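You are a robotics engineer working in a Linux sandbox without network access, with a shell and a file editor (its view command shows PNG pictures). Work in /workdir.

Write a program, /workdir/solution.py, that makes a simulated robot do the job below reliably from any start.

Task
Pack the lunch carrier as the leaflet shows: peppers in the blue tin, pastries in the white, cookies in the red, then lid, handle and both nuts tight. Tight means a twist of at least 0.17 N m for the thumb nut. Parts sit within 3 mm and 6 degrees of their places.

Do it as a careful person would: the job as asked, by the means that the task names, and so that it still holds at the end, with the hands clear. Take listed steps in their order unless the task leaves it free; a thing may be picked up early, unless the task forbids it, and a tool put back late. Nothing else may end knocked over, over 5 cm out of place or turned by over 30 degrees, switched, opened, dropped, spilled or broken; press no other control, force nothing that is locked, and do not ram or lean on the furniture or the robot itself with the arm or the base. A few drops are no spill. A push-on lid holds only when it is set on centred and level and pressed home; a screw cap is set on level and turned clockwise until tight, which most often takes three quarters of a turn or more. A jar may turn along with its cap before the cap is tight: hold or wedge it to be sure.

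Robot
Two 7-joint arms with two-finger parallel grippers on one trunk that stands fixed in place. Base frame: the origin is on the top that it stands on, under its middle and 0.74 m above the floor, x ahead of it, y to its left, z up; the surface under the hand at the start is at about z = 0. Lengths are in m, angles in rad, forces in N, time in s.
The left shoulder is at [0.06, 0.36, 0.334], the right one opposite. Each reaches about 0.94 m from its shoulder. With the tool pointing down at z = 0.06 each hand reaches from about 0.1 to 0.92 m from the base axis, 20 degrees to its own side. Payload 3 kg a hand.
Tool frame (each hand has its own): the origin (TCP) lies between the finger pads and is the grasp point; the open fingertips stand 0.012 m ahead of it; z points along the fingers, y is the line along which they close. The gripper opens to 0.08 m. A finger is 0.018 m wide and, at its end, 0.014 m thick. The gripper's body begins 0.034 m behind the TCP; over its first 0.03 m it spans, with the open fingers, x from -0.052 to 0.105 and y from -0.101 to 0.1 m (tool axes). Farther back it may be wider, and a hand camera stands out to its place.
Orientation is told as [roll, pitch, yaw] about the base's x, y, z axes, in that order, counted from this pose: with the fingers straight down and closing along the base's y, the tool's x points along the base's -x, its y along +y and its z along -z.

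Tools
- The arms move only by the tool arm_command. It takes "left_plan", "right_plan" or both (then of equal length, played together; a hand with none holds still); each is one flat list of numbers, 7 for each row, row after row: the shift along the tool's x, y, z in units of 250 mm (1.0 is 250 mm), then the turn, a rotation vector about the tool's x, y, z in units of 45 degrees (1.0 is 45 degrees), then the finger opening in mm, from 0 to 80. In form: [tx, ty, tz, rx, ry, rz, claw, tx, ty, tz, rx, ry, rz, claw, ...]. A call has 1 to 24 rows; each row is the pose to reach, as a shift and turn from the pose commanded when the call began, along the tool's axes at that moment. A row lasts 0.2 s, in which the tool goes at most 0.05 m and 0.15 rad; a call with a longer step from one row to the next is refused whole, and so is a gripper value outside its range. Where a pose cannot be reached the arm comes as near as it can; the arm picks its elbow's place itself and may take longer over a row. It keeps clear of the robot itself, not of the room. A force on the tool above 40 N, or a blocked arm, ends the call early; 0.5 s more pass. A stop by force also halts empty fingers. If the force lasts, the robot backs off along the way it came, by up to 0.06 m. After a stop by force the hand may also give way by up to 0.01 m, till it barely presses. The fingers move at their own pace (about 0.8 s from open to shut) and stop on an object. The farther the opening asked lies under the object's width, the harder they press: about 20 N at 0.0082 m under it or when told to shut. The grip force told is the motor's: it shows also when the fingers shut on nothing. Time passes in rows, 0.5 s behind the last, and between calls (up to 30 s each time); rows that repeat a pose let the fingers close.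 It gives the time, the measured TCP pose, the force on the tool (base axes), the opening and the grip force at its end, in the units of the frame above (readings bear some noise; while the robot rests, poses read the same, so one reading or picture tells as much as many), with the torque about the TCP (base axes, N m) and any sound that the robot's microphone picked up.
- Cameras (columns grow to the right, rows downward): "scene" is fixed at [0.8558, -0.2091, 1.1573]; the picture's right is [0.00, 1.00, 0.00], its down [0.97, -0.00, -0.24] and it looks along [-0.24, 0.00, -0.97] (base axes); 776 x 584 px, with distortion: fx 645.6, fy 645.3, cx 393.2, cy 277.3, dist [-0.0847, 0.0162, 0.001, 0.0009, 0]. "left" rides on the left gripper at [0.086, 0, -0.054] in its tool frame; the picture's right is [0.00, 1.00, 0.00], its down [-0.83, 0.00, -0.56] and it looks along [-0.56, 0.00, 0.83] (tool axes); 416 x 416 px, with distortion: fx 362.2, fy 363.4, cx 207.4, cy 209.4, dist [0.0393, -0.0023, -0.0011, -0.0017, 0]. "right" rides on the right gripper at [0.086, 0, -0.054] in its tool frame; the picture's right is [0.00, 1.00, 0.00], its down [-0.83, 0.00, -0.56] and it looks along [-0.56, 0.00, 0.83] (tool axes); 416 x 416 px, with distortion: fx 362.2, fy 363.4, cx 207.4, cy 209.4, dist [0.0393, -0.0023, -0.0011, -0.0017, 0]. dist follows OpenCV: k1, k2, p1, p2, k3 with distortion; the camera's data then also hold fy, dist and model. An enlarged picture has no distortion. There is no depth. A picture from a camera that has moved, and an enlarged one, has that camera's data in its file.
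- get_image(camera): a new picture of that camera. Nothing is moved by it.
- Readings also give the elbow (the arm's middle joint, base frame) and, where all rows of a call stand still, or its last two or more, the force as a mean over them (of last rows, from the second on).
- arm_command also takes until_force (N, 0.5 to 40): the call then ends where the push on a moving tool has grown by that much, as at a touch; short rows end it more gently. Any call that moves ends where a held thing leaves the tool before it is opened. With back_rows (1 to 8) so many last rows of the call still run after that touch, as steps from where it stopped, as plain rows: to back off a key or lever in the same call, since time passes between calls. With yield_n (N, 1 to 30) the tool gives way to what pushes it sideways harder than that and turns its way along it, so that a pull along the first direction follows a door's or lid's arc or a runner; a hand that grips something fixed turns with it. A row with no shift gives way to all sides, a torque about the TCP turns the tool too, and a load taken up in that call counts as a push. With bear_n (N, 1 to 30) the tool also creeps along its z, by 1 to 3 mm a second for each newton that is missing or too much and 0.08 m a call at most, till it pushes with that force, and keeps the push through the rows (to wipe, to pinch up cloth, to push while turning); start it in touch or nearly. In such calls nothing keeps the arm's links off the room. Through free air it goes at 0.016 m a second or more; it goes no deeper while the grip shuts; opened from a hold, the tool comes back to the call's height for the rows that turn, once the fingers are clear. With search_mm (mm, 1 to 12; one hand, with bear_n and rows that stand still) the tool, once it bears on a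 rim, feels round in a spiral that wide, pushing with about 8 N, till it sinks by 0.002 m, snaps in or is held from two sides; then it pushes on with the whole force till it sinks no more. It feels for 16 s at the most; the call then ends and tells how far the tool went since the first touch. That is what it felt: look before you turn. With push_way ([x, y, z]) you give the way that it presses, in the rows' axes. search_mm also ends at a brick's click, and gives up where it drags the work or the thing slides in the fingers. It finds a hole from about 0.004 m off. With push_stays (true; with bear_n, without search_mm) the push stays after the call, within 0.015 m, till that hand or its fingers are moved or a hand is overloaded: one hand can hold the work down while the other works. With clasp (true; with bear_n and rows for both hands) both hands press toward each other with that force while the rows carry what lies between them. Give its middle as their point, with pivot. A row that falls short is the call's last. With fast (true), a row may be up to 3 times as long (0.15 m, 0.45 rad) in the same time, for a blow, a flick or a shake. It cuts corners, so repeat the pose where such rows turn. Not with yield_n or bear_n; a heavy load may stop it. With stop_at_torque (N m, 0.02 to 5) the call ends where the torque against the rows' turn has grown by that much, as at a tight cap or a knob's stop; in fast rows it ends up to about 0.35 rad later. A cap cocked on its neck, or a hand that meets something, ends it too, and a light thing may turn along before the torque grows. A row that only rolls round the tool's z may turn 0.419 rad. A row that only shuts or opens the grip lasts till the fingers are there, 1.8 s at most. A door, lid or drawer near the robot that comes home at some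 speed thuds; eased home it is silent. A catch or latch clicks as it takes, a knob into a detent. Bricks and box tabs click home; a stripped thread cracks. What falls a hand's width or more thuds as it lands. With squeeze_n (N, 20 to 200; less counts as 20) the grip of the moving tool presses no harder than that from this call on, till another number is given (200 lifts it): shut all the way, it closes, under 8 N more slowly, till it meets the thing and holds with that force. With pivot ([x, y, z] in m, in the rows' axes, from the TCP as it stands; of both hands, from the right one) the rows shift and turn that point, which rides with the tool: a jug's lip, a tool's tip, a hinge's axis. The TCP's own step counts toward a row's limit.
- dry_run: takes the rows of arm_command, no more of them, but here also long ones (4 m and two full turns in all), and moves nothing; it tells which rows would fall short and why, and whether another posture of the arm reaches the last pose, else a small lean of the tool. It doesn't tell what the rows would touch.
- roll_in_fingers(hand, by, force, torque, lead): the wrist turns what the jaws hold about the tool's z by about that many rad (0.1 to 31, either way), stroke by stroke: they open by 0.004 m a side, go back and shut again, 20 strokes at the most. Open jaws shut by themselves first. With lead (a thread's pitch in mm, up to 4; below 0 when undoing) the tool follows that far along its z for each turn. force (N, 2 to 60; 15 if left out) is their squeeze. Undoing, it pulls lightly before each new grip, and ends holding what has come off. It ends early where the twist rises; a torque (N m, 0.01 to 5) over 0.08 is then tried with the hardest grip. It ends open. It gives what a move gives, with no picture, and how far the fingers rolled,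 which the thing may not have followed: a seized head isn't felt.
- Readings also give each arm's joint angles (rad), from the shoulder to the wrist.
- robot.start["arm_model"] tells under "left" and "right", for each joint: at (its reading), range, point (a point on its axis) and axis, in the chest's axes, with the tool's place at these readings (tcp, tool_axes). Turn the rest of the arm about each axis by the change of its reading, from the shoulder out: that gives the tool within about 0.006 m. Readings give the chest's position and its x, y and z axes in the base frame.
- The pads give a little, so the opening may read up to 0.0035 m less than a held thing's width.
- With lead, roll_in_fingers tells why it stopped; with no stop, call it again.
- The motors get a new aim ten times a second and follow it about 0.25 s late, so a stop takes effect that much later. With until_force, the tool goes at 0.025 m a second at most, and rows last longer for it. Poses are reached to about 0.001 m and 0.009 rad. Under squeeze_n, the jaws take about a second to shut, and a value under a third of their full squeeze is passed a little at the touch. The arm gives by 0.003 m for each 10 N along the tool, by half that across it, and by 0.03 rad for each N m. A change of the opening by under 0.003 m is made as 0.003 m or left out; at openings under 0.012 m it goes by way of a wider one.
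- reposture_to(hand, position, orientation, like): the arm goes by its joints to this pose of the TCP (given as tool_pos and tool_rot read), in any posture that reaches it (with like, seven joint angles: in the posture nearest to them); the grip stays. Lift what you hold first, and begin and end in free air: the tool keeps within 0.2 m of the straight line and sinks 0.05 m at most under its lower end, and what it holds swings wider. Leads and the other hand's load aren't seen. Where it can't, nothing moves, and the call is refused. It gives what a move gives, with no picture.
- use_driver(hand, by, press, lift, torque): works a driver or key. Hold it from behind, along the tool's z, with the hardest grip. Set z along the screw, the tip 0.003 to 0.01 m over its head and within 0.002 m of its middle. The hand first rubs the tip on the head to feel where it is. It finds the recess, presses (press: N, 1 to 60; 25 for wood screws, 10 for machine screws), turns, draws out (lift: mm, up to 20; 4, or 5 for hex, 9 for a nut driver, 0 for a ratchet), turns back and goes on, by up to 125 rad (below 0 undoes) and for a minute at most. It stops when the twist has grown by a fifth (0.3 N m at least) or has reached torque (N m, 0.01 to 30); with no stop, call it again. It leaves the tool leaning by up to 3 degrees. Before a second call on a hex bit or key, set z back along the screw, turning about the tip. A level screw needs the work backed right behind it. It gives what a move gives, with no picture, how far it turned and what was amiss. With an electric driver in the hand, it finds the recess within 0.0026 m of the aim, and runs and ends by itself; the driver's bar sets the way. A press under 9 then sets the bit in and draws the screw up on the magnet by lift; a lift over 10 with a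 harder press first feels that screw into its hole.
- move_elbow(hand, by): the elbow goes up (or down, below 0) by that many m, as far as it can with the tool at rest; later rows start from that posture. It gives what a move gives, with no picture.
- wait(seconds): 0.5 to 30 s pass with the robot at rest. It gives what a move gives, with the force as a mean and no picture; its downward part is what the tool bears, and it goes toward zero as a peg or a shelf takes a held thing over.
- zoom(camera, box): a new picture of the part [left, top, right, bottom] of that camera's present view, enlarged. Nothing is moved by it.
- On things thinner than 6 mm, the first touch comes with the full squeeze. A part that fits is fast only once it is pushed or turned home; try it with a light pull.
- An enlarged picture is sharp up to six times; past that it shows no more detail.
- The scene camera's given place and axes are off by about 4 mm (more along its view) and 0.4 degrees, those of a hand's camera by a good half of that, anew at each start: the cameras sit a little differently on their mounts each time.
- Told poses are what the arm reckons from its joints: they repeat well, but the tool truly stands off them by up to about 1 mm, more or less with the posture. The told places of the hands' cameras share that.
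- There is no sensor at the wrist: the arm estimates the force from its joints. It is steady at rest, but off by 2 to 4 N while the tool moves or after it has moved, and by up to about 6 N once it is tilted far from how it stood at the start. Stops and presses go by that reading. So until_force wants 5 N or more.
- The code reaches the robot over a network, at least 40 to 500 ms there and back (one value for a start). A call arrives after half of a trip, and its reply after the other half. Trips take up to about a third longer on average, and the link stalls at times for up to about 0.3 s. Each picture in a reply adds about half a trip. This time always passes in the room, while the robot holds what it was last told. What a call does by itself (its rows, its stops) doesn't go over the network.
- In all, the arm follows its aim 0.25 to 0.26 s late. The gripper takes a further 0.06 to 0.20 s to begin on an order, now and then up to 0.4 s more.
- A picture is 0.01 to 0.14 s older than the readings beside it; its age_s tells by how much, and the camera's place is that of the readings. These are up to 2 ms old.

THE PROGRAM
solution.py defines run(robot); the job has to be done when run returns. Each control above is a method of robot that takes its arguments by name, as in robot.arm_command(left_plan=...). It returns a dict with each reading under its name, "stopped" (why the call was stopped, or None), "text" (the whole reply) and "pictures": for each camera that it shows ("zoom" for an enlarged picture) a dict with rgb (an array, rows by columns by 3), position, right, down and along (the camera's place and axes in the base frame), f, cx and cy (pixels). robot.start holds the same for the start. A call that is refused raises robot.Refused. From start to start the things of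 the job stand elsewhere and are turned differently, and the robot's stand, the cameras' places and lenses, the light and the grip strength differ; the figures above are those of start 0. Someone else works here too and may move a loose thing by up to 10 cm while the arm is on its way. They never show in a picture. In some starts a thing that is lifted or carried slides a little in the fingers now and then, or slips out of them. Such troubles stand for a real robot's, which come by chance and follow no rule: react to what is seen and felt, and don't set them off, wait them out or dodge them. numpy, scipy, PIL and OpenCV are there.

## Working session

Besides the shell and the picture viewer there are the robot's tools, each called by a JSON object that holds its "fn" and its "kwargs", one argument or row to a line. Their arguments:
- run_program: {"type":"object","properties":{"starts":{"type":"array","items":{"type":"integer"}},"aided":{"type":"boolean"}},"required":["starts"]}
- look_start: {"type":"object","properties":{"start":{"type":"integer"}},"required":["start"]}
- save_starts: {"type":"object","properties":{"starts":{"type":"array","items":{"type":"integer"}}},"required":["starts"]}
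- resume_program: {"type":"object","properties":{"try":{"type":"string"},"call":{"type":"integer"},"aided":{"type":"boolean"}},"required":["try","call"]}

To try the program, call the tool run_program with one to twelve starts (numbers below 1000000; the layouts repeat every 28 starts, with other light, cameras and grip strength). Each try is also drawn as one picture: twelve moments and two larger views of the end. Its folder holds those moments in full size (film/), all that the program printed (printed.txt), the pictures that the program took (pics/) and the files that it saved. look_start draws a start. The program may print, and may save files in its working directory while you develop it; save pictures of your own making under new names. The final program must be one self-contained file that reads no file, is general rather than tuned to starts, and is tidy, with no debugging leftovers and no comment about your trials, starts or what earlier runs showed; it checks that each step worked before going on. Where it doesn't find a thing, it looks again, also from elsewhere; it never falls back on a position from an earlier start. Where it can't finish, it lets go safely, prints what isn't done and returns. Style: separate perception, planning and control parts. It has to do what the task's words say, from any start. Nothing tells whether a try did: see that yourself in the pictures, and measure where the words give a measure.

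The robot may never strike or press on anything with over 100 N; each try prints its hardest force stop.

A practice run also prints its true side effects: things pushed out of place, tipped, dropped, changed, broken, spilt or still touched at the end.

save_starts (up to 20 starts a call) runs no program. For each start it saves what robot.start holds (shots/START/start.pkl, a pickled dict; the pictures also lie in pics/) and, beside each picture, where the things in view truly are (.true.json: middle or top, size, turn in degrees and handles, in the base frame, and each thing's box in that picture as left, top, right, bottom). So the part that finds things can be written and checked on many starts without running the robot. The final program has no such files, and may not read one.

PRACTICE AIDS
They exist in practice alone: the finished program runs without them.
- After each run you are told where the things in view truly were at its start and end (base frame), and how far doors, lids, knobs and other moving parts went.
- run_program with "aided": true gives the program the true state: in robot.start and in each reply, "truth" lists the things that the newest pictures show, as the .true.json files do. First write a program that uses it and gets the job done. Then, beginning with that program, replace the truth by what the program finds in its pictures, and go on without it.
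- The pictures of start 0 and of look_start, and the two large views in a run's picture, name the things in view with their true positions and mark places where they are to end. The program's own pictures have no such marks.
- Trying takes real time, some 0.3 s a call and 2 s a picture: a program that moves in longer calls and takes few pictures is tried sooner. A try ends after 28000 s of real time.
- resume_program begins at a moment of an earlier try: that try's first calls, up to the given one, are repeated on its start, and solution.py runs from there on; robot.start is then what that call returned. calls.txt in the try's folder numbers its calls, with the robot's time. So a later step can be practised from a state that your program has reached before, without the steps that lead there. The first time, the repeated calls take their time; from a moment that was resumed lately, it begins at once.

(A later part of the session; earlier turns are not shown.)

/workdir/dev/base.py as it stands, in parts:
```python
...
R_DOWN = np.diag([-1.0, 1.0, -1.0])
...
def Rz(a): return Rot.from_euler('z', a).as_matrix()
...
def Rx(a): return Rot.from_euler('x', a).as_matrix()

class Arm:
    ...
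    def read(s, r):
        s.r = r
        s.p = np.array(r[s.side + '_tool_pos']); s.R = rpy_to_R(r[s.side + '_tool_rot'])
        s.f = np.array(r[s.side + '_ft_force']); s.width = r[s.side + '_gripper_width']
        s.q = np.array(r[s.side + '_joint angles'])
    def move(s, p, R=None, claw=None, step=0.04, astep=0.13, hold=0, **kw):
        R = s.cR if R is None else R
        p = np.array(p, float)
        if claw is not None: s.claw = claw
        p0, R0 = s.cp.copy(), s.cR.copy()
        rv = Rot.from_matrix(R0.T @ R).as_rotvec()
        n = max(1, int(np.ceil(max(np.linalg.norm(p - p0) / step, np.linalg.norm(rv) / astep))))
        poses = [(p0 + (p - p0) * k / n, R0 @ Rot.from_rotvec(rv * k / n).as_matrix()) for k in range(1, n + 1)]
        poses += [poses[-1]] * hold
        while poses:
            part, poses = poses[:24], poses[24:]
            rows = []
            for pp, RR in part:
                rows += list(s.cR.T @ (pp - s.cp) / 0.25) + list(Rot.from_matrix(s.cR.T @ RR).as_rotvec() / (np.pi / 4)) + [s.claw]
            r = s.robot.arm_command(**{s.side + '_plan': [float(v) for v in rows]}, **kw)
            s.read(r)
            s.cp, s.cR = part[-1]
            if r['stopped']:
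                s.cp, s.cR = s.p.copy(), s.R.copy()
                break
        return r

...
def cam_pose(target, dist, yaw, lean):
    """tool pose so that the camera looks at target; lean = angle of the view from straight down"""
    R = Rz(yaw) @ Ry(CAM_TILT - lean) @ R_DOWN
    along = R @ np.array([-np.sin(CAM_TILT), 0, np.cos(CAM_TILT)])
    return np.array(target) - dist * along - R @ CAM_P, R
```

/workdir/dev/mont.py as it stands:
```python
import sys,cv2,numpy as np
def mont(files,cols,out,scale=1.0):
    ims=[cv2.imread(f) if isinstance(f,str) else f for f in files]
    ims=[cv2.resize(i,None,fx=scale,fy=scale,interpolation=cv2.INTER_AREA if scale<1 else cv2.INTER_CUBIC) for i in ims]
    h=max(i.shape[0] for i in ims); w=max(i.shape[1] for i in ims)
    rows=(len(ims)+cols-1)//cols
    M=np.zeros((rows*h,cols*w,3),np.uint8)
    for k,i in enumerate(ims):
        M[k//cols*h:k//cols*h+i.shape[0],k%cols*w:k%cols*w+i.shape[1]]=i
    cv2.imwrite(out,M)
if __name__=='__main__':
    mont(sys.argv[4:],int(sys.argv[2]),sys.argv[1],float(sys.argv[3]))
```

View /workdir/v/a.png

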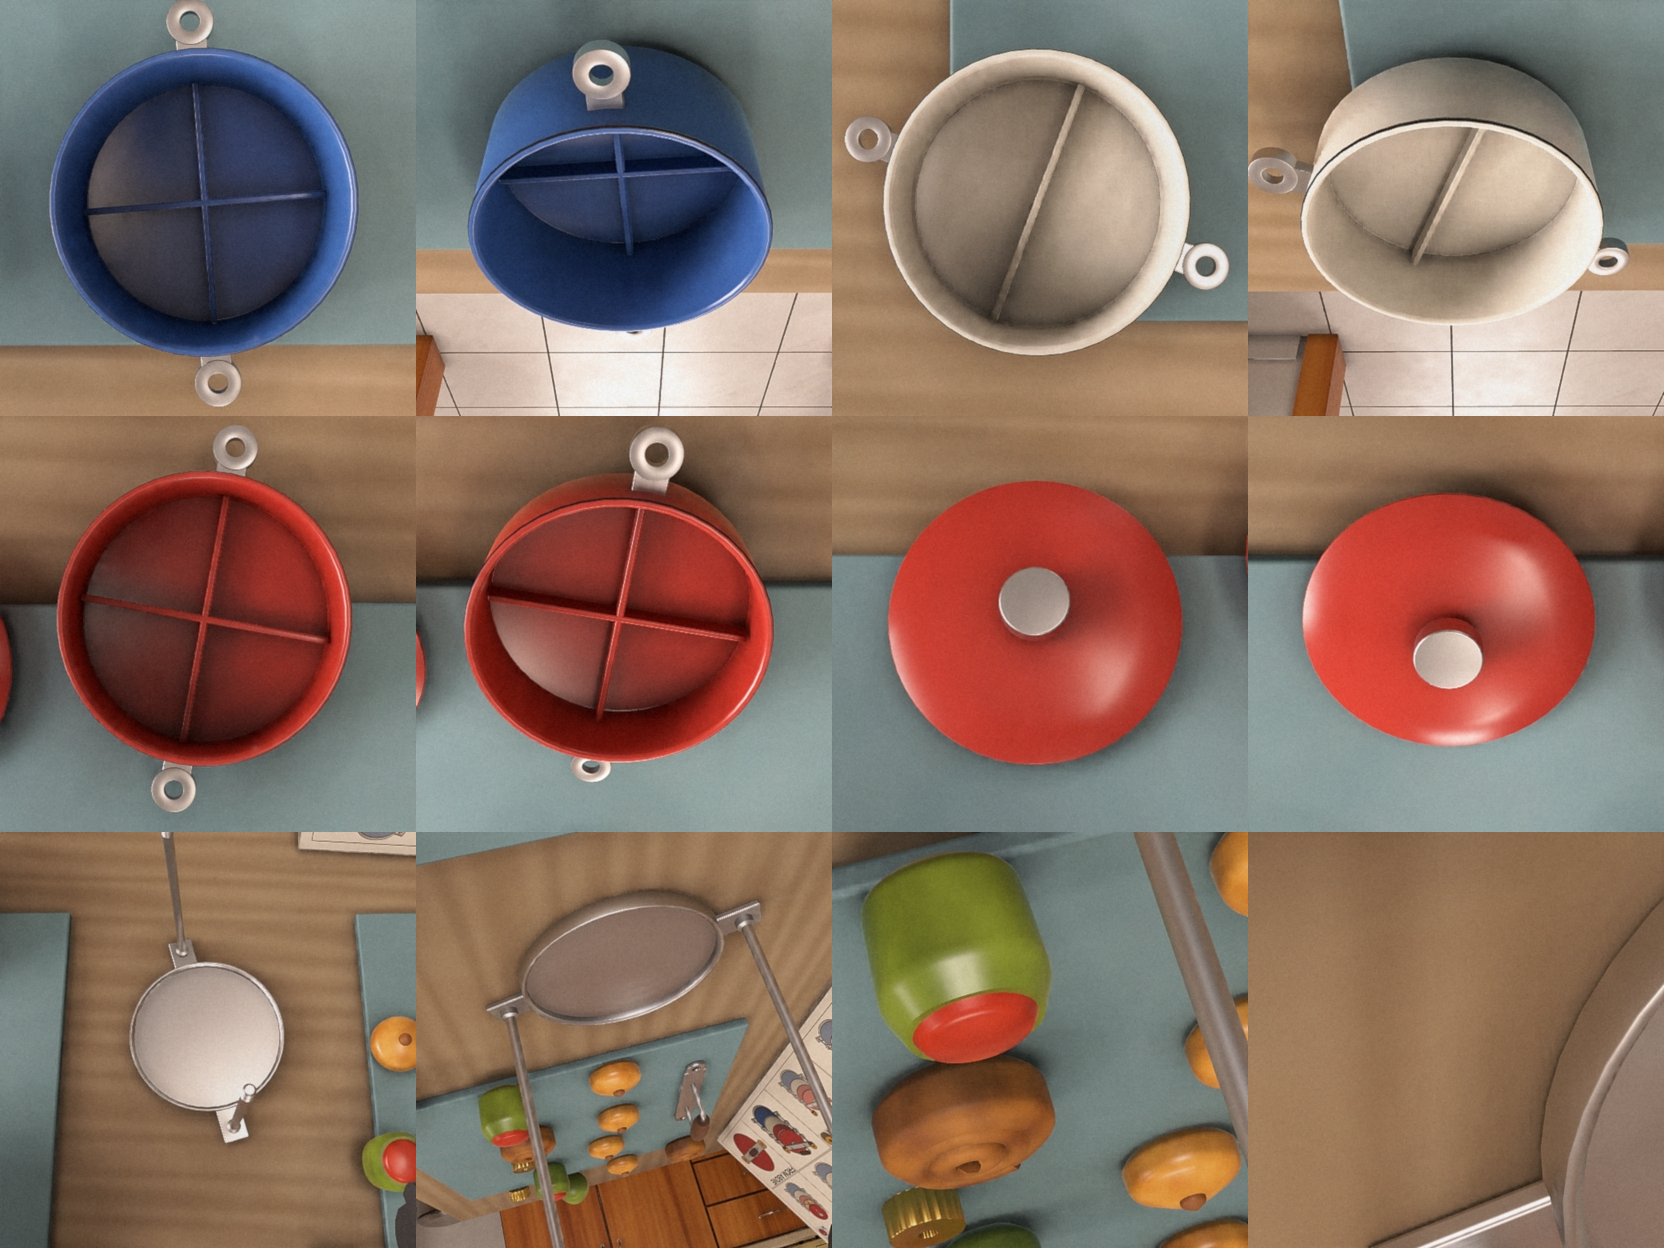

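View /workdir/v/b.png

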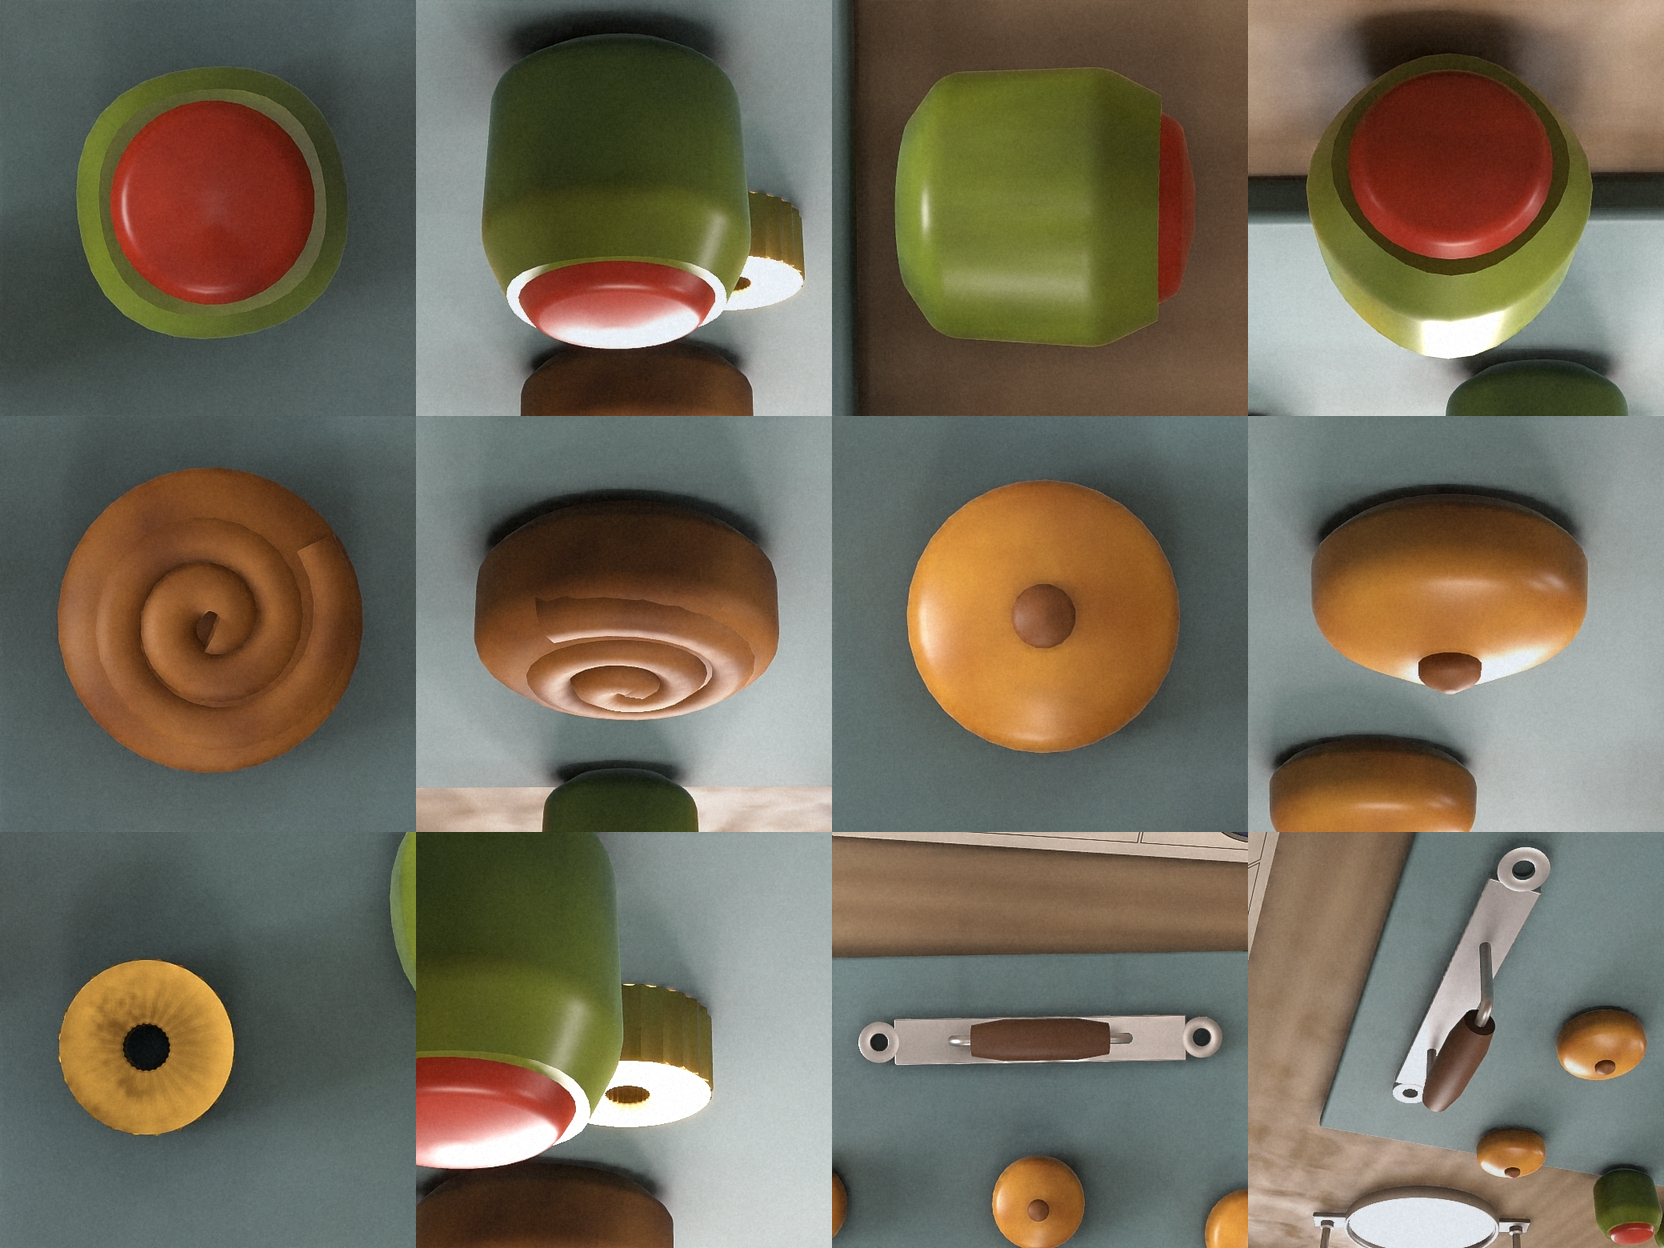

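```bash
cd /workdir; python3 - <<'EOF'
import re
s=open('dev/base.py').read()
s=s.replace("""            if r['stopped']:
                s.cp""","""            if r['stopped'] or np.linalg.norm(s.p - s.cp) > 0.004:
                print('SHORT', s.side, r['stopped'], s.cp, s.p, r['text'].splitlines()[-3:])
                s.cp""")
open('dev/base.py','w').write(s)
EOF
cat > dev/e3.py <<'EOF'
def run(robot):
    L, R = Arm(robot, 'left'), Arm(robot, 'right')
    T = np.array([0.55, -0.25, 0.30])
    R.move(T, R_DOWN, claw=40, hold=3)
    def shot(A, target, dist, yaw, lean, half):
        p, Rm = cam_pose(target, dist, np.radians(yaw), np.radians(lean))
        A.move(p, Rm, hold=2)
        h = 362 * half / dist
        robot.zoom(camera=A.side, box=[int(207 - h), int(209 - h), int(207 + h), int(209 + h)])
    out = []
    for yaw in (0, 90, -90):
        R.move(T, Rz(np.radians(yaw)) @ R_DOWN, hold=3)
        shot(L, T + [0, 0, 0.07], 0.5, -90, 90, 0.14)
        robot.zoom(camera='left', box=[207-40, 209+5, 207+40, 209+85])
        print(R.p, R.r['right_tool_rot'], R.width)
    R.move(T + [0, 0, 0.1], Rx(np.radians(90)) @ R_DOWN, hold=3)
    shot(L, T + [0, 0, 0.1], 0.4, -90, 90, 0.14)
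    print(R.p, R.r['right_tool_rot'], R.width)
    R.move(T, R_DOWN, hold=3)
    print(R.r['text'])
EOF
cat dev/base.py dev/e3.py > solution.py
```

```text
(no output)
```

{"fn": "run_program", "kwargs": {
  "starts": [0]
}}

```text
start 0: the program ran to its end; ended at 32 s after 18 calls; force stops 0; side effects: none; picture: runs/006_start0/film.png
truly, at the start (base frame, m): carrier frame middle [0.47, -0.183, 0.082], turned 16.0 degrees; blue food tin middle [0.604, -0.414, 0.036], turned 4.0 degrees; white food tin middle [0.617, -0.621, 0.03], turned 69.0 degrees; red food tin middle [0.377, -0.409, 0.026], turned 169.0 degrees; stuffed pepper middle [0.638, -0.098, 0.019], turned 173.0 degrees; stuffed pepper middle [0.564, -0.059, 0.029], turned 96.0 degrees; stuffed pepper middle [0.562, 0.189, 0.029], turned -83.0 degrees; stuffed pepper middle [0.544, 0.296, 0.019], turned 3.0 degrees; coiled pastry middle [0.565, 0.056, 0.019], turned 19.0 degrees; coiled pastry middle [0.397, 0.249, 0.019], turned -128.0 degrees; syrup cookie middle [0.48, -0.044, 0.019], turned 160.0 degrees; syrup cookie middle [0.479, 0.059, 0.019], turned 91.0 degrees; syrup cookie middle [0.494, 0.151, 0.019], turned 100.0 degrees; syrup cookie middle [0.477, 0.257, 0.019], turned -14.0 degrees; carrier lid middle [0.398, -0.55, 0.021], turned -179.0 degrees; carrier handle middle [0.409, 0.06, 0.03], turned 91.0 degrees
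truly, at the end (base frame, m): carrier frame middle [0.47, -0.183, 0.082], turned 16.0 degrees; blue food tin middle [0.604, -0.414, 0.036], turned 4.0 degrees; white food tin middle [0.617, -0.621, 0.03], turned 69.0 degrees; red food tin middle [0.377, -0.409, 0.026], turned 169.0 degrees; stuffed pepper middle [0.638, -0.098, 0.019], turned 173.0 degrees; stuffed pepper middle [0.564, -0.059, 0.029], turned 96.0 degrees; stuffed pepper middle [0.562, 0.189, 0.029], turned -83.0 degrees; stuffed pepper middle [0.544, 0.296, 0.019], turned 3.0 degrees; coiled pastry middle [0.565, 0.056, 0.019], turned 19.0 degrees; coiled pastry middle [0.397, 0.249, 0.019], turned -128.0 degrees; syrup cookie middle [0.48, -0.044, 0.019], turned 160.0 degrees; syrup cookie middle [0.479, 0.059, 0.019], turned 91.0 degrees; syrup cookie middle [0.494, 0.151, 0.019], turned 100.0 degrees; syrup cookie middle [0.477, 0.257, 0.019], turned -14.0 degrees; carrier lid middle [0.398, -0.55, 0.021], turned -179.0 degrees; carrier handle middle [0.409, 0.06, 0.03], turned 91.0 degrees
[ 0.5503 -0.25    0.2998] [0.0, 0.0, 0.0] 0.04
[ 0.5505 -0.2504  0.2999] [0.002, 0.002, 1.569] 0.04
[ 0.5502 -0.2504  0.3   ] [0.002, 0.003, -1.574] 0.04
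[ 0.5499 -0.2508  0.4003] [1.567, 0.0, -0.001] 0.04
time_s: 31.8
left_tool_pos: [0.5503, 0.0568, 0.4404]
left_tool_rot: [0.002, -0.97, -1.571]
left_ft_force: [-0.2, 1.0, 2.3]
left_mean force: [-0.21, 0.95, 2.38]
left_ft_torque: [-0.27, -0.06, 0.25]
left_gripper_width: 0.08
left_gripper_force: 0.1
left_joint angles: [0.288, -0.117, 0.049, 2.119, 1.103, 1.066, -1.773]
left_elbow: [0.1021, 0.3431, 0.6581]
right_tool_pos: [0.5502, -0.2499, 0.3007]
right_tool_rot: [-0.001, -0.004, -0.003]
right_ft_force: [0.1, 0.6, 0.2]
right_mean force: [0.36, 0.57, 0.27]
right_ft_torque: [-0.07, -0.03, 0.14]
right_gripper_width: 0.04
right_gripper_force: 0.0
right_joint angles: [0.361, -0.101, -0.138, 2.271, -0.019, 0.967, 0.239]
right_elbow: [0.1102, -0.3529, 0.657]
right joints allow a turn about the tool's z of: [1.745, -3.84]
chest position: [-0.0001, 0.0, 0.334]
chest axes: [[1.0, 0.0, 0.0], [0.0, 1.0, 0.0], [0.0, 0.0, 1.0]]
```

```bash
cd /workdir; python3 dev/mont.py v/a.png 3 1.35 $(ls runs/006_start0/pics/*zoom.png | sed -n '1p;3p;5p;2p;4p;7p'); for f in runs/006_start0/pics/*zoom.json; do cat $f; echo; done
```

```text
{"position": [0.5503, 0.2507, 0.3708], "right": [1.0, 0.0005, 0.001], "down": [-0.001, -0.0031, 1.0], "along": [0.0005, -1.0, -0.0031], "f": 744.6, "cx": 209.5, "cy": 209.6, "age_s": 0.024}
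{"position": [0.5502, 0.2507, 0.3709], "right": [1.0, 0.0007, 0.0009], "down": [-0.0009, -0.0032, 1.0], "along": [0.0007, -1.0, -0.0032], "f": 1884.0, "cx": 210.0, "cy": -23.1, "age_s": 0.044}
{"position": [0.5502, 0.2508, 0.3709], "right": [1.0, 0.0008, 0.0009], "down": [-0.0009, -0.0034, 1.0], "along": [0.0008, -1.0, -0.0034], "f": 744.6, "cx": 209.5, "cy": 209.6, "age_s": 0.038}
{"position": [0.5502, 0.2508, 0.3709], "right": [1.0, 0.0007, 0.0009], "down": [-0.0009, -0.0033, 1.0], "along": [0.0007, -1.0, -0.0033], "f": 1884.0, "cx": 210.0, "cy": -23.1, "age_s": 0.035}
{"position": [0.5502, 0.2508, 0.3709], "right": [1.0, 0.0007, 0.0009], "down": [-0.0009, -0.0034, 1.0], "along": [0.0007, -1.0, -0.0034], "f": 744.6, "cx": 209.5, "cy": 209.6, "age_s": 0.032}
{"position": [0.5502, 0.2508, 0.3709], "right": [1.0, 0.0008, 0.0009], "down": [-0.0009, -0.0034, 1.0], "along": [0.0008, -1.0, -0.0034], "f": 1884.0, "cx": 210.0, "cy": -23.1, "age_s": 0.052}
{"position": [0.5501, 0.1508, 0.4009], "right": [1.0, 0.0009, 0.001], "down": [-0.001, -0.0032, 1.0], "along": [0.0009, -1.0, -0.0032], "f": 598.2, "cx": 209.0, "cy": 209.1, "age_s": 0.054}
```

View /workdir/v/a.png

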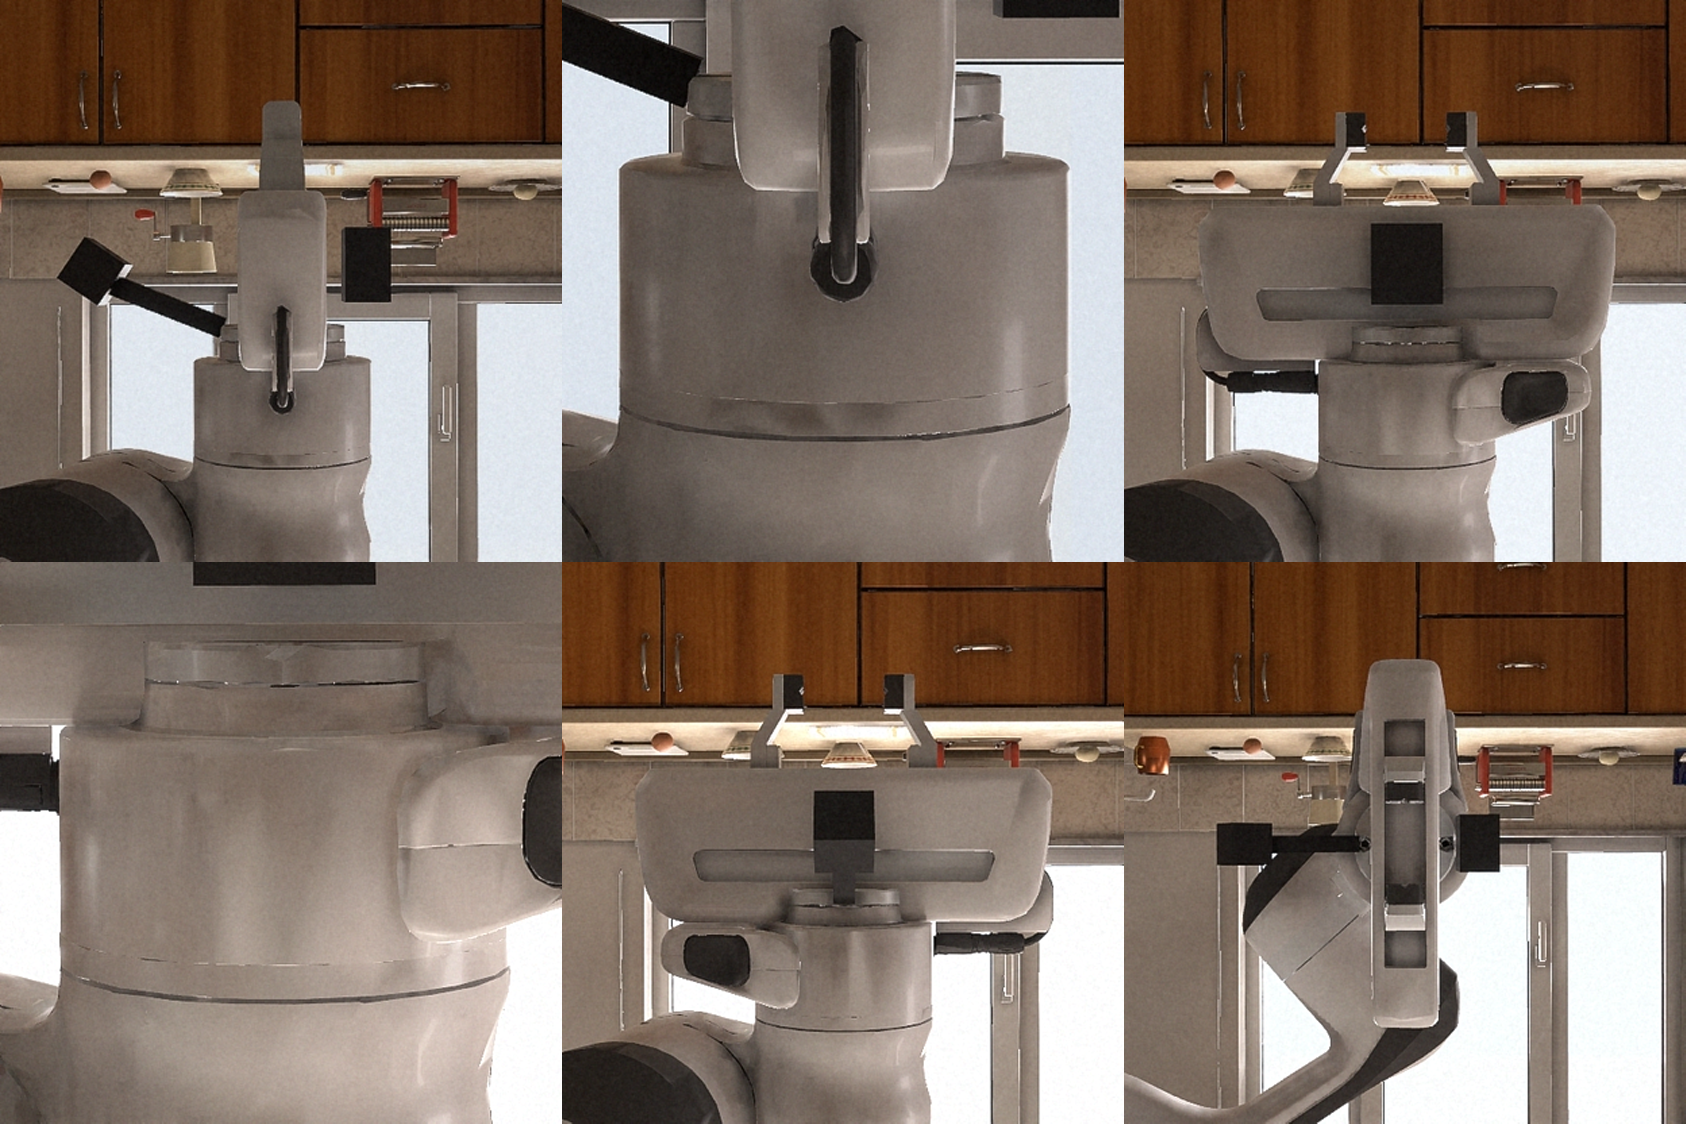

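```bash
cd /workdir; cat > dev/e4.py <<'EOF'
def run(robot):
    L, R = Arm(robot, 'left'), Arm(robot, 'right')
    def shot(A, target, dist, yaw, lean, half):
        p, Rm = cam_pose(target, dist, np.radians(yaw), np.radians(lean))
        A.move(p, Rm, hold=2)
        h = 362 * half / dist
        robot.zoom(camera=A.side, box=[int(207 - h), int(209 - h), int(207 + h), int(209 + h)])
    t0 = time.time()
    def st(tag, A): print(tag, round(time.time()-t0,1), A.r['time_s'], A.p, A.r[A.side+'_tool_rot'], A.f, A.r[A.side+'_ft_torque'], A.width, A.r[A.side+'_gripper_force'], A.r['stopped'])
    for name, c, yaw, h in (('blue', [0.604, -0.414], 4, .056), ('white', [0.617, -0.621], 69, .044), ('red', [0.377, -0.409], -11, .036), ('lid', [0.398, -0.55], 0, .026)):
        Rg = Rz(np.radians(yaw)) @ R_DOWN
        off = 0.0558 if name != 'lid' else 0
        g = np.array(c + [0.008 + h - (0.005 if name != 'lid' else -0.003)]) - off * Rg[:, 1]
        R.move(g + [0, 0, 0.15], Rg, claw=40)
        R.move(g, Rg, hold=2); st('at', R)
        R.move(g, Rg, claw=0); st('closed', R)
        R.move(g + [0, 0, 0.22], Rg, hold=2); st('lifted', R)
        T = np.array([0.55, -0.35, 0.30])
        R.move(T, R_DOWN, hold=3); st('shown', R)
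        c3 = T + [0, off, -h / 2 + 0.005]
        shot(L, c3, 0.4, -90, 90, 0.085)
        if name != 'lid':
            robot.zoom(camera='left', box=[207+20, 209-32, 207+84, 209+32])
        shot(L, c3, 0.3, -90, 110, 0.085)
        robot.get_image(camera='right')
        R.move(g + [0, 0, 0.22], Rg)
        R.move(g + [0, 0, 0.01], Rg)
        R.move(g - [0, 0, 0.005], Rg, until_force=5, step=0.005); st('down', R)
        R.move(R.cp, Rg, claw=40); st('open', R)
        R.move(g + [0, 0, 0.22], Rg)
    R.move([0.45, -0.55, 0.3], R_DOWN)
    L.move([0.55, 0.15, 0.3], R_DOWN)
    shot(L, [0.47, -0.183, 0.08], 0.35, -74, 70, 0.10)
    shot(L, [0.537, -0.164, 0.155], 0.2, -74, 85, 0.018)
    shot(L, [0.537, -0.164, 0.005], 0.3, -74, 60, 0.026)
    st('end', L)
EOF
cat dev/base.py dev/e4.py > solution.py
```

```text
(no output)
```

{"fn": "run_program", "kwargs": {
  "starts": [0]
}}

```text
start 0: the program ran to its end; ended at 111 s after 71 calls; force stops 0; side effects: none; picture: runs/007_start0/film.png
truly, at the start (base frame, m): carrier frame middle [0.47, -0.183, 0.082], turned 16.0 degrees; blue food tin middle [0.604, -0.414, 0.036], turned 4.0 degrees; white food tin middle [0.617, -0.621, 0.03], turned 69.0 degrees; red food tin middle [0.377, -0.409, 0.026], turned 169.0 degrees; stuffed pepper middle [0.638, -0.098, 0.019], turned 173.0 degrees; stuffed pepper middle [0.564, -0.059, 0.029], turned 96.0 degrees; stuffed pepper middle [0.562, 0.189, 0.029], turned -83.0 degrees; stuffed pepper middle [0.544, 0.296, 0.019], turned 3.0 degrees; coiled pastry middle [0.565, 0.056, 0.019], turned 19.0 degrees; coiled pastry middle [0.397, 0.249, 0.019], turned -128.0 degrees; syrup cookie middle [0.48, -0.044, 0.019], turned 160.0 degrees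; syrup cookie middle [0.479, 0.059, 0.019], turned 91.0 degrees; syrup cookie middle [0.494, 0.151, 0.019], turned 100.0 degrees; syrup cookie middle [0.477, 0.257, 0.019], turned -14.0 degrees; carrier lid middle [0.398, -0.55, 0.021], turned -179.0 degrees; carrier handle middle [0.409, 0.06, 0.03], turned 91.0 degrees
truly, at the end (base frame, m): carrier frame middle [0.47, -0.183, 0.082], turned 16.0 degrees; blue food tin middle [0.605, -0.415, 0.036], turned 4.0 degrees; white food tin middle [0.618, -0.619, 0.03], turned 67.0 degrees; red food tin middle [0.376, -0.409, 0.026], turned 172.0 degrees; stuffed pepper middle [0.638, -0.098, 0.019], turned 173.0 degrees; stuffed pepper middle [0.564, -0.059, 0.029], turned 96.0 degrees; stuffed pepper middle [0.562, 0.189, 0.029], turned -83.0 degrees; stuffed pepper middle [0.544, 0.296, 0.019], turned 3.0 degrees; coiled pastry middle [0.565, 0.056, 0.019], turned 19.0 degrees; coiled pastry middle [0.397, 0.249, 0.019], turned -128.0 degrees; syrup cookie middle [0.48, -0.044, 0.019], turned 160.0 degrees; syrup cookie middle [0.494, 0.151, 0.019], turned 100.0 degrees; syrup cookie middle [0.477, 0.257, 0.019], turned -14.0 degrees; carrier lid middle [0.398, -0.55, 0.021], turned -179.0 degrees; carrier handle middle [0.409, 0.06, 0.03], turned 91.0 degrees; thumb nut middle [0.609, 0.273, 0.012], turned -129.0 degrees
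 0.13, 0.02] 0.0039 20.1 None
shown 359.4 62.3 [ 0.5498 -0.3495  0.2996] [0.0, 0.005, 0.002] [ 2.4 -0.4 -1.8] [0.01, 0.15, 0.04] 0.0039 19.7 None
SHORT right stopped in row 3 (right hand): the force on the tool changed by as much as was asked; the commanded pose now lies on the row's line, as far along as the tool got [ 0.36635286 -0.4637748   0.034     ] [ 0.3658 -0.4632  0.039 ] ['chest position: [-0.0001, 0.0, 0.334]', 'chest axes: [[1.0, 0.0, 0.0], [0.0, 1.0, 0.0], [0.0, 0.0, 1.0]]', "stopped in row 3 (right hand): the force on the tool changed by as much as was asked; the commanded pose now lies on the row's line, as far along as the tool got"]
down 423.3 72.8 [ 0.3658 -0.4632  0.039 ] [0.012, 0.004, -0.188] [ 1.5  1.1 -0.4] [0.12, 0.2, 0.09] 0.004 19.9 stopped in row 3 (right hand): the force on the tool changed by as much as was asked; the commanded pose now lies on the row's line, as far along as the tool got
open 429.6 74.2 [ 0.3658 -0.4632  0.0389] [-0.005, 0.0, -0.189] [ 2.  -0.4  0.5] [0.17, 0.2, 0.02] 0.04 0.0 None
at 448.8 79.1 [ 0.3977 -0.5505  0.0378] [-0.014, 0.005, 0.0] [ 0.4  1.1 -1. ] [-0.18, 0.02, 0.08] 0.04 0.0 None
closed 454.7 80.3 [ 0.3977 -0.5502  0.0377] [-0.007, 0.003, 0.0] [0.  0.  0.4] [0.19, -0.03, 0.05] 0.0249 20.0 None
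lifted 466.8 82.6 [ 0.3983 -0.5483  0.2576] [-0.007, 0.005, 0.0] [ 0.1 -0.7 -1.6] [0.12, 0.02, -0.13] 0.0249 19.7 None
shown 482.2 85.3 [ 0.5509 -0.3472  0.2978] [-0.007, 0.005, 0.0] [0.7 0.5 0. ] [0.02, 0.02, 0.11] 0.0249 19.8 None
SHORT right stopped in row 4 (right hand): the force on the tool changed by as much as was asked; the commanded pose now lies on the row's line, as far along as the tool got [ 0.398 -0.55   0.032] [ 0.3974 -0.5501  0.0375] ['chest position: [-0.0001, 0.0, 0.334]', 'chest axes: [[1.0, 0.0, 0.0], [0.0, 1.0, 0.0], [0.0, 0.0, 1.0]]', "stopped in row 4 (right hand): the force on the tool changed by as much as was asked; the commanded pose now lies on the row's line, as far along as the tool got"]
down 541.0 95.0 [ 0.3974 -0.5501  0.0375] [-0.007, 0.005, 0.0] [0.5 1.  2.3] [0.07, -0.04, 0.08] 0.0249 19.6 stopped in row 4 (right hand): the force on the tool changed by as much as was asked; the commanded pose now lies on the row's line, as far along as the tool got
open 548.6 96.3 [ 0.3973 -0.5502  0.0374] [-0.002, 0.0, 0.0] [2.2 0.4 1. ] [0.14, 0.17, 0.1] 0.0399 0.0 None
end 613.8 110.5 [ 0.4923 -0.0106  0.1449] [0.002, -0.442, -1.281] [-0.6  0.5  0.9] [-0.11, -0.05, 0.34] 0.08 0.0 None
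```

```bash
cd /workdir; cut -c1-170 runs/007_start0/printed.txt | head -22; ls runs/007_start0/pics/*.png | wc -l;  python3 dev/mont.py v/a.png 4 1 $(ls runs/007_start0/pics/*.png | tail -n +4 | head -15);  python3 dev/mont.py v/b.png 3 1.3 $(ls runs/007_start0/pics/*.png | tail -n 3)
```

```text
at 24.9 5.4 [ 0.6083 -0.4698  0.0593] [0.004, 0.0, 0.074] [2.2 0.6 0.4] [0.17, 0.12, 0.13] 0.04 0.0 None
closed 35.2 6.8 [ 0.6083 -0.4699  0.0592] [0.005, 0.0, 0.071] [2.4 0.5 0.7] [0.24, 0.18, 0.14] 0.0039 20.2 None
lifted 50.7 9.1 [ 0.6077 -0.4699  0.2793] [0.0, 0.0, 0.073] [ 0.3  2.8 -4.1] [-0.36, 0.02, -0.1] 0.0039 19.4 None
shown 63.9 11.1 [ 0.5494 -0.3507  0.3001] [0.004, 0.002, 0.002] [ 1.5 -0.8 -1.3] [0.08, 0.19, 0.02] 0.0039 20.0 None
SHORT right stopped in row 3 (right hand): the force on the tool changed by as much as was asked; the commanded pose now lies on the row's line, as far along as the tool 
down 147.5 22.6 [ 0.6086 -0.4713  0.0592] [0.007, -0.003, 0.064] [1.8 0.6 1.9] [-0.08, 0.15, 0.1] 0.0039 19.7 stopped in row 3 (right hand): the force on the tool changed
open 157.2 23.9 [ 0.6075 -0.47    0.0589] [-0.002, -0.002, 0.073] [ 2.1 -0.1  0.7] [0.08, 0.19, 0.06] 0.0398 0.1 None
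at 182.9 30.2 [ 0.669  -0.6391  0.0477] [0.0, 0.007, 1.208] [1.1 1.7 1.4] [-0.12, 0.14, 0.13] 0.0398 0.1 None
closed 191.3 31.6 [ 0.6689 -0.6393  0.0477] [0.003, 0.007, 1.208] [1.5 0.4 1. ] [-0.03, 0.23, 0.14] 0.0039 19.6 None
lifted 206.0 33.9 [ 0.6693 -0.6382  0.2675] [-0.002, 0.005, 1.206] [ 1.8  1.1 -1.1] [-0.04, -0.02, -0.02] 0.0039 20.3 None
shown 227.3 37.1 [ 0.5489 -0.347   0.2992] [-0.007, 0.0, 0.007] [ 1.6 -0.9 -1.4] [0.02, 0.11, 0.02] 0.0039 20.2 None
SHORT right stopped in row 3 (right hand): the force on the tool changed by as much as was asked; the commanded pose now lies on the row's line, as far along as the tool 
down 295.1 47.6 [ 0.6703 -0.6392  0.0476] [0.008, 0.004, 1.208] [ 0.8  0.2 -0.1] [-0.1, 0.01, 0.31] 0.0039 20.0 stopped in row 3 (right hand): the force on the tool chang
open 301.1 48.9 [ 0.6696 -0.6392  0.0479] [-0.005, 0.004, 1.208] [ 1.4  0.6 -1. ] [0.07, 0.18, -0.01] 0.0399 0.1 None
SHORT right None [ 0.36635286 -0.4637748   0.189     ] [ 0.3648 -0.4636  0.1851] ["right joints allow a turn about the tool's z of: [2.967, -4.189]", 'chest position: [-0
at 327.1 56.4 [ 0.3651 -0.4629  0.0392] [0.0, 0.007, -0.19] [0.7 1.1 0.9] [-0.07, -0.03, -0.03] 0.0399 0.1 None
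closed 333.2 57.6 [ 0.3651 -0.4629  0.0393] [0.003, 0.007, -0.191] [0.5 0.3 1.5] [0.04, -0.03, -0.04] 0.004 20.2 None
lifted 346.9 59.9 [ 0.3661 -0.4639  0.2593] [-0.002, 0.007, -0.19] [ 1.   1.4 -0.5] [-0.15, 0.13, 0.02] 0.0039 20.1 None
shown 359.4 62.3 [ 0.5498 -0.3495  0.2996] [0.0, 0.005, 0.002] [ 2.4 -0.4 -1.8] [0.01, 0.15, 0.04] 0.0039 19.7 None
SHORT right stopped in row 3 (right hand): the force on the tool changed by as much as was asked; the commanded pose now lies on the row's line, as far along as the tool 
down 423.3 72.8 [ 0.3658 -0.4632  0.039 ] [0.012, 0.004, -0.188] [ 1.5  1.1 -0.4] [0.12, 0.2, 0.09] 0.004 19.9 stopped in row 3 (right hand): the force on the tool change
open 429.6 74.2 [ 0.3658 -0.4632  0.0389] [-0.005, 0.0, -0.189] [ 2.  -0.4  0.5] [0.17, 0.2, 0.02] 0.04 0.0 None
21
```

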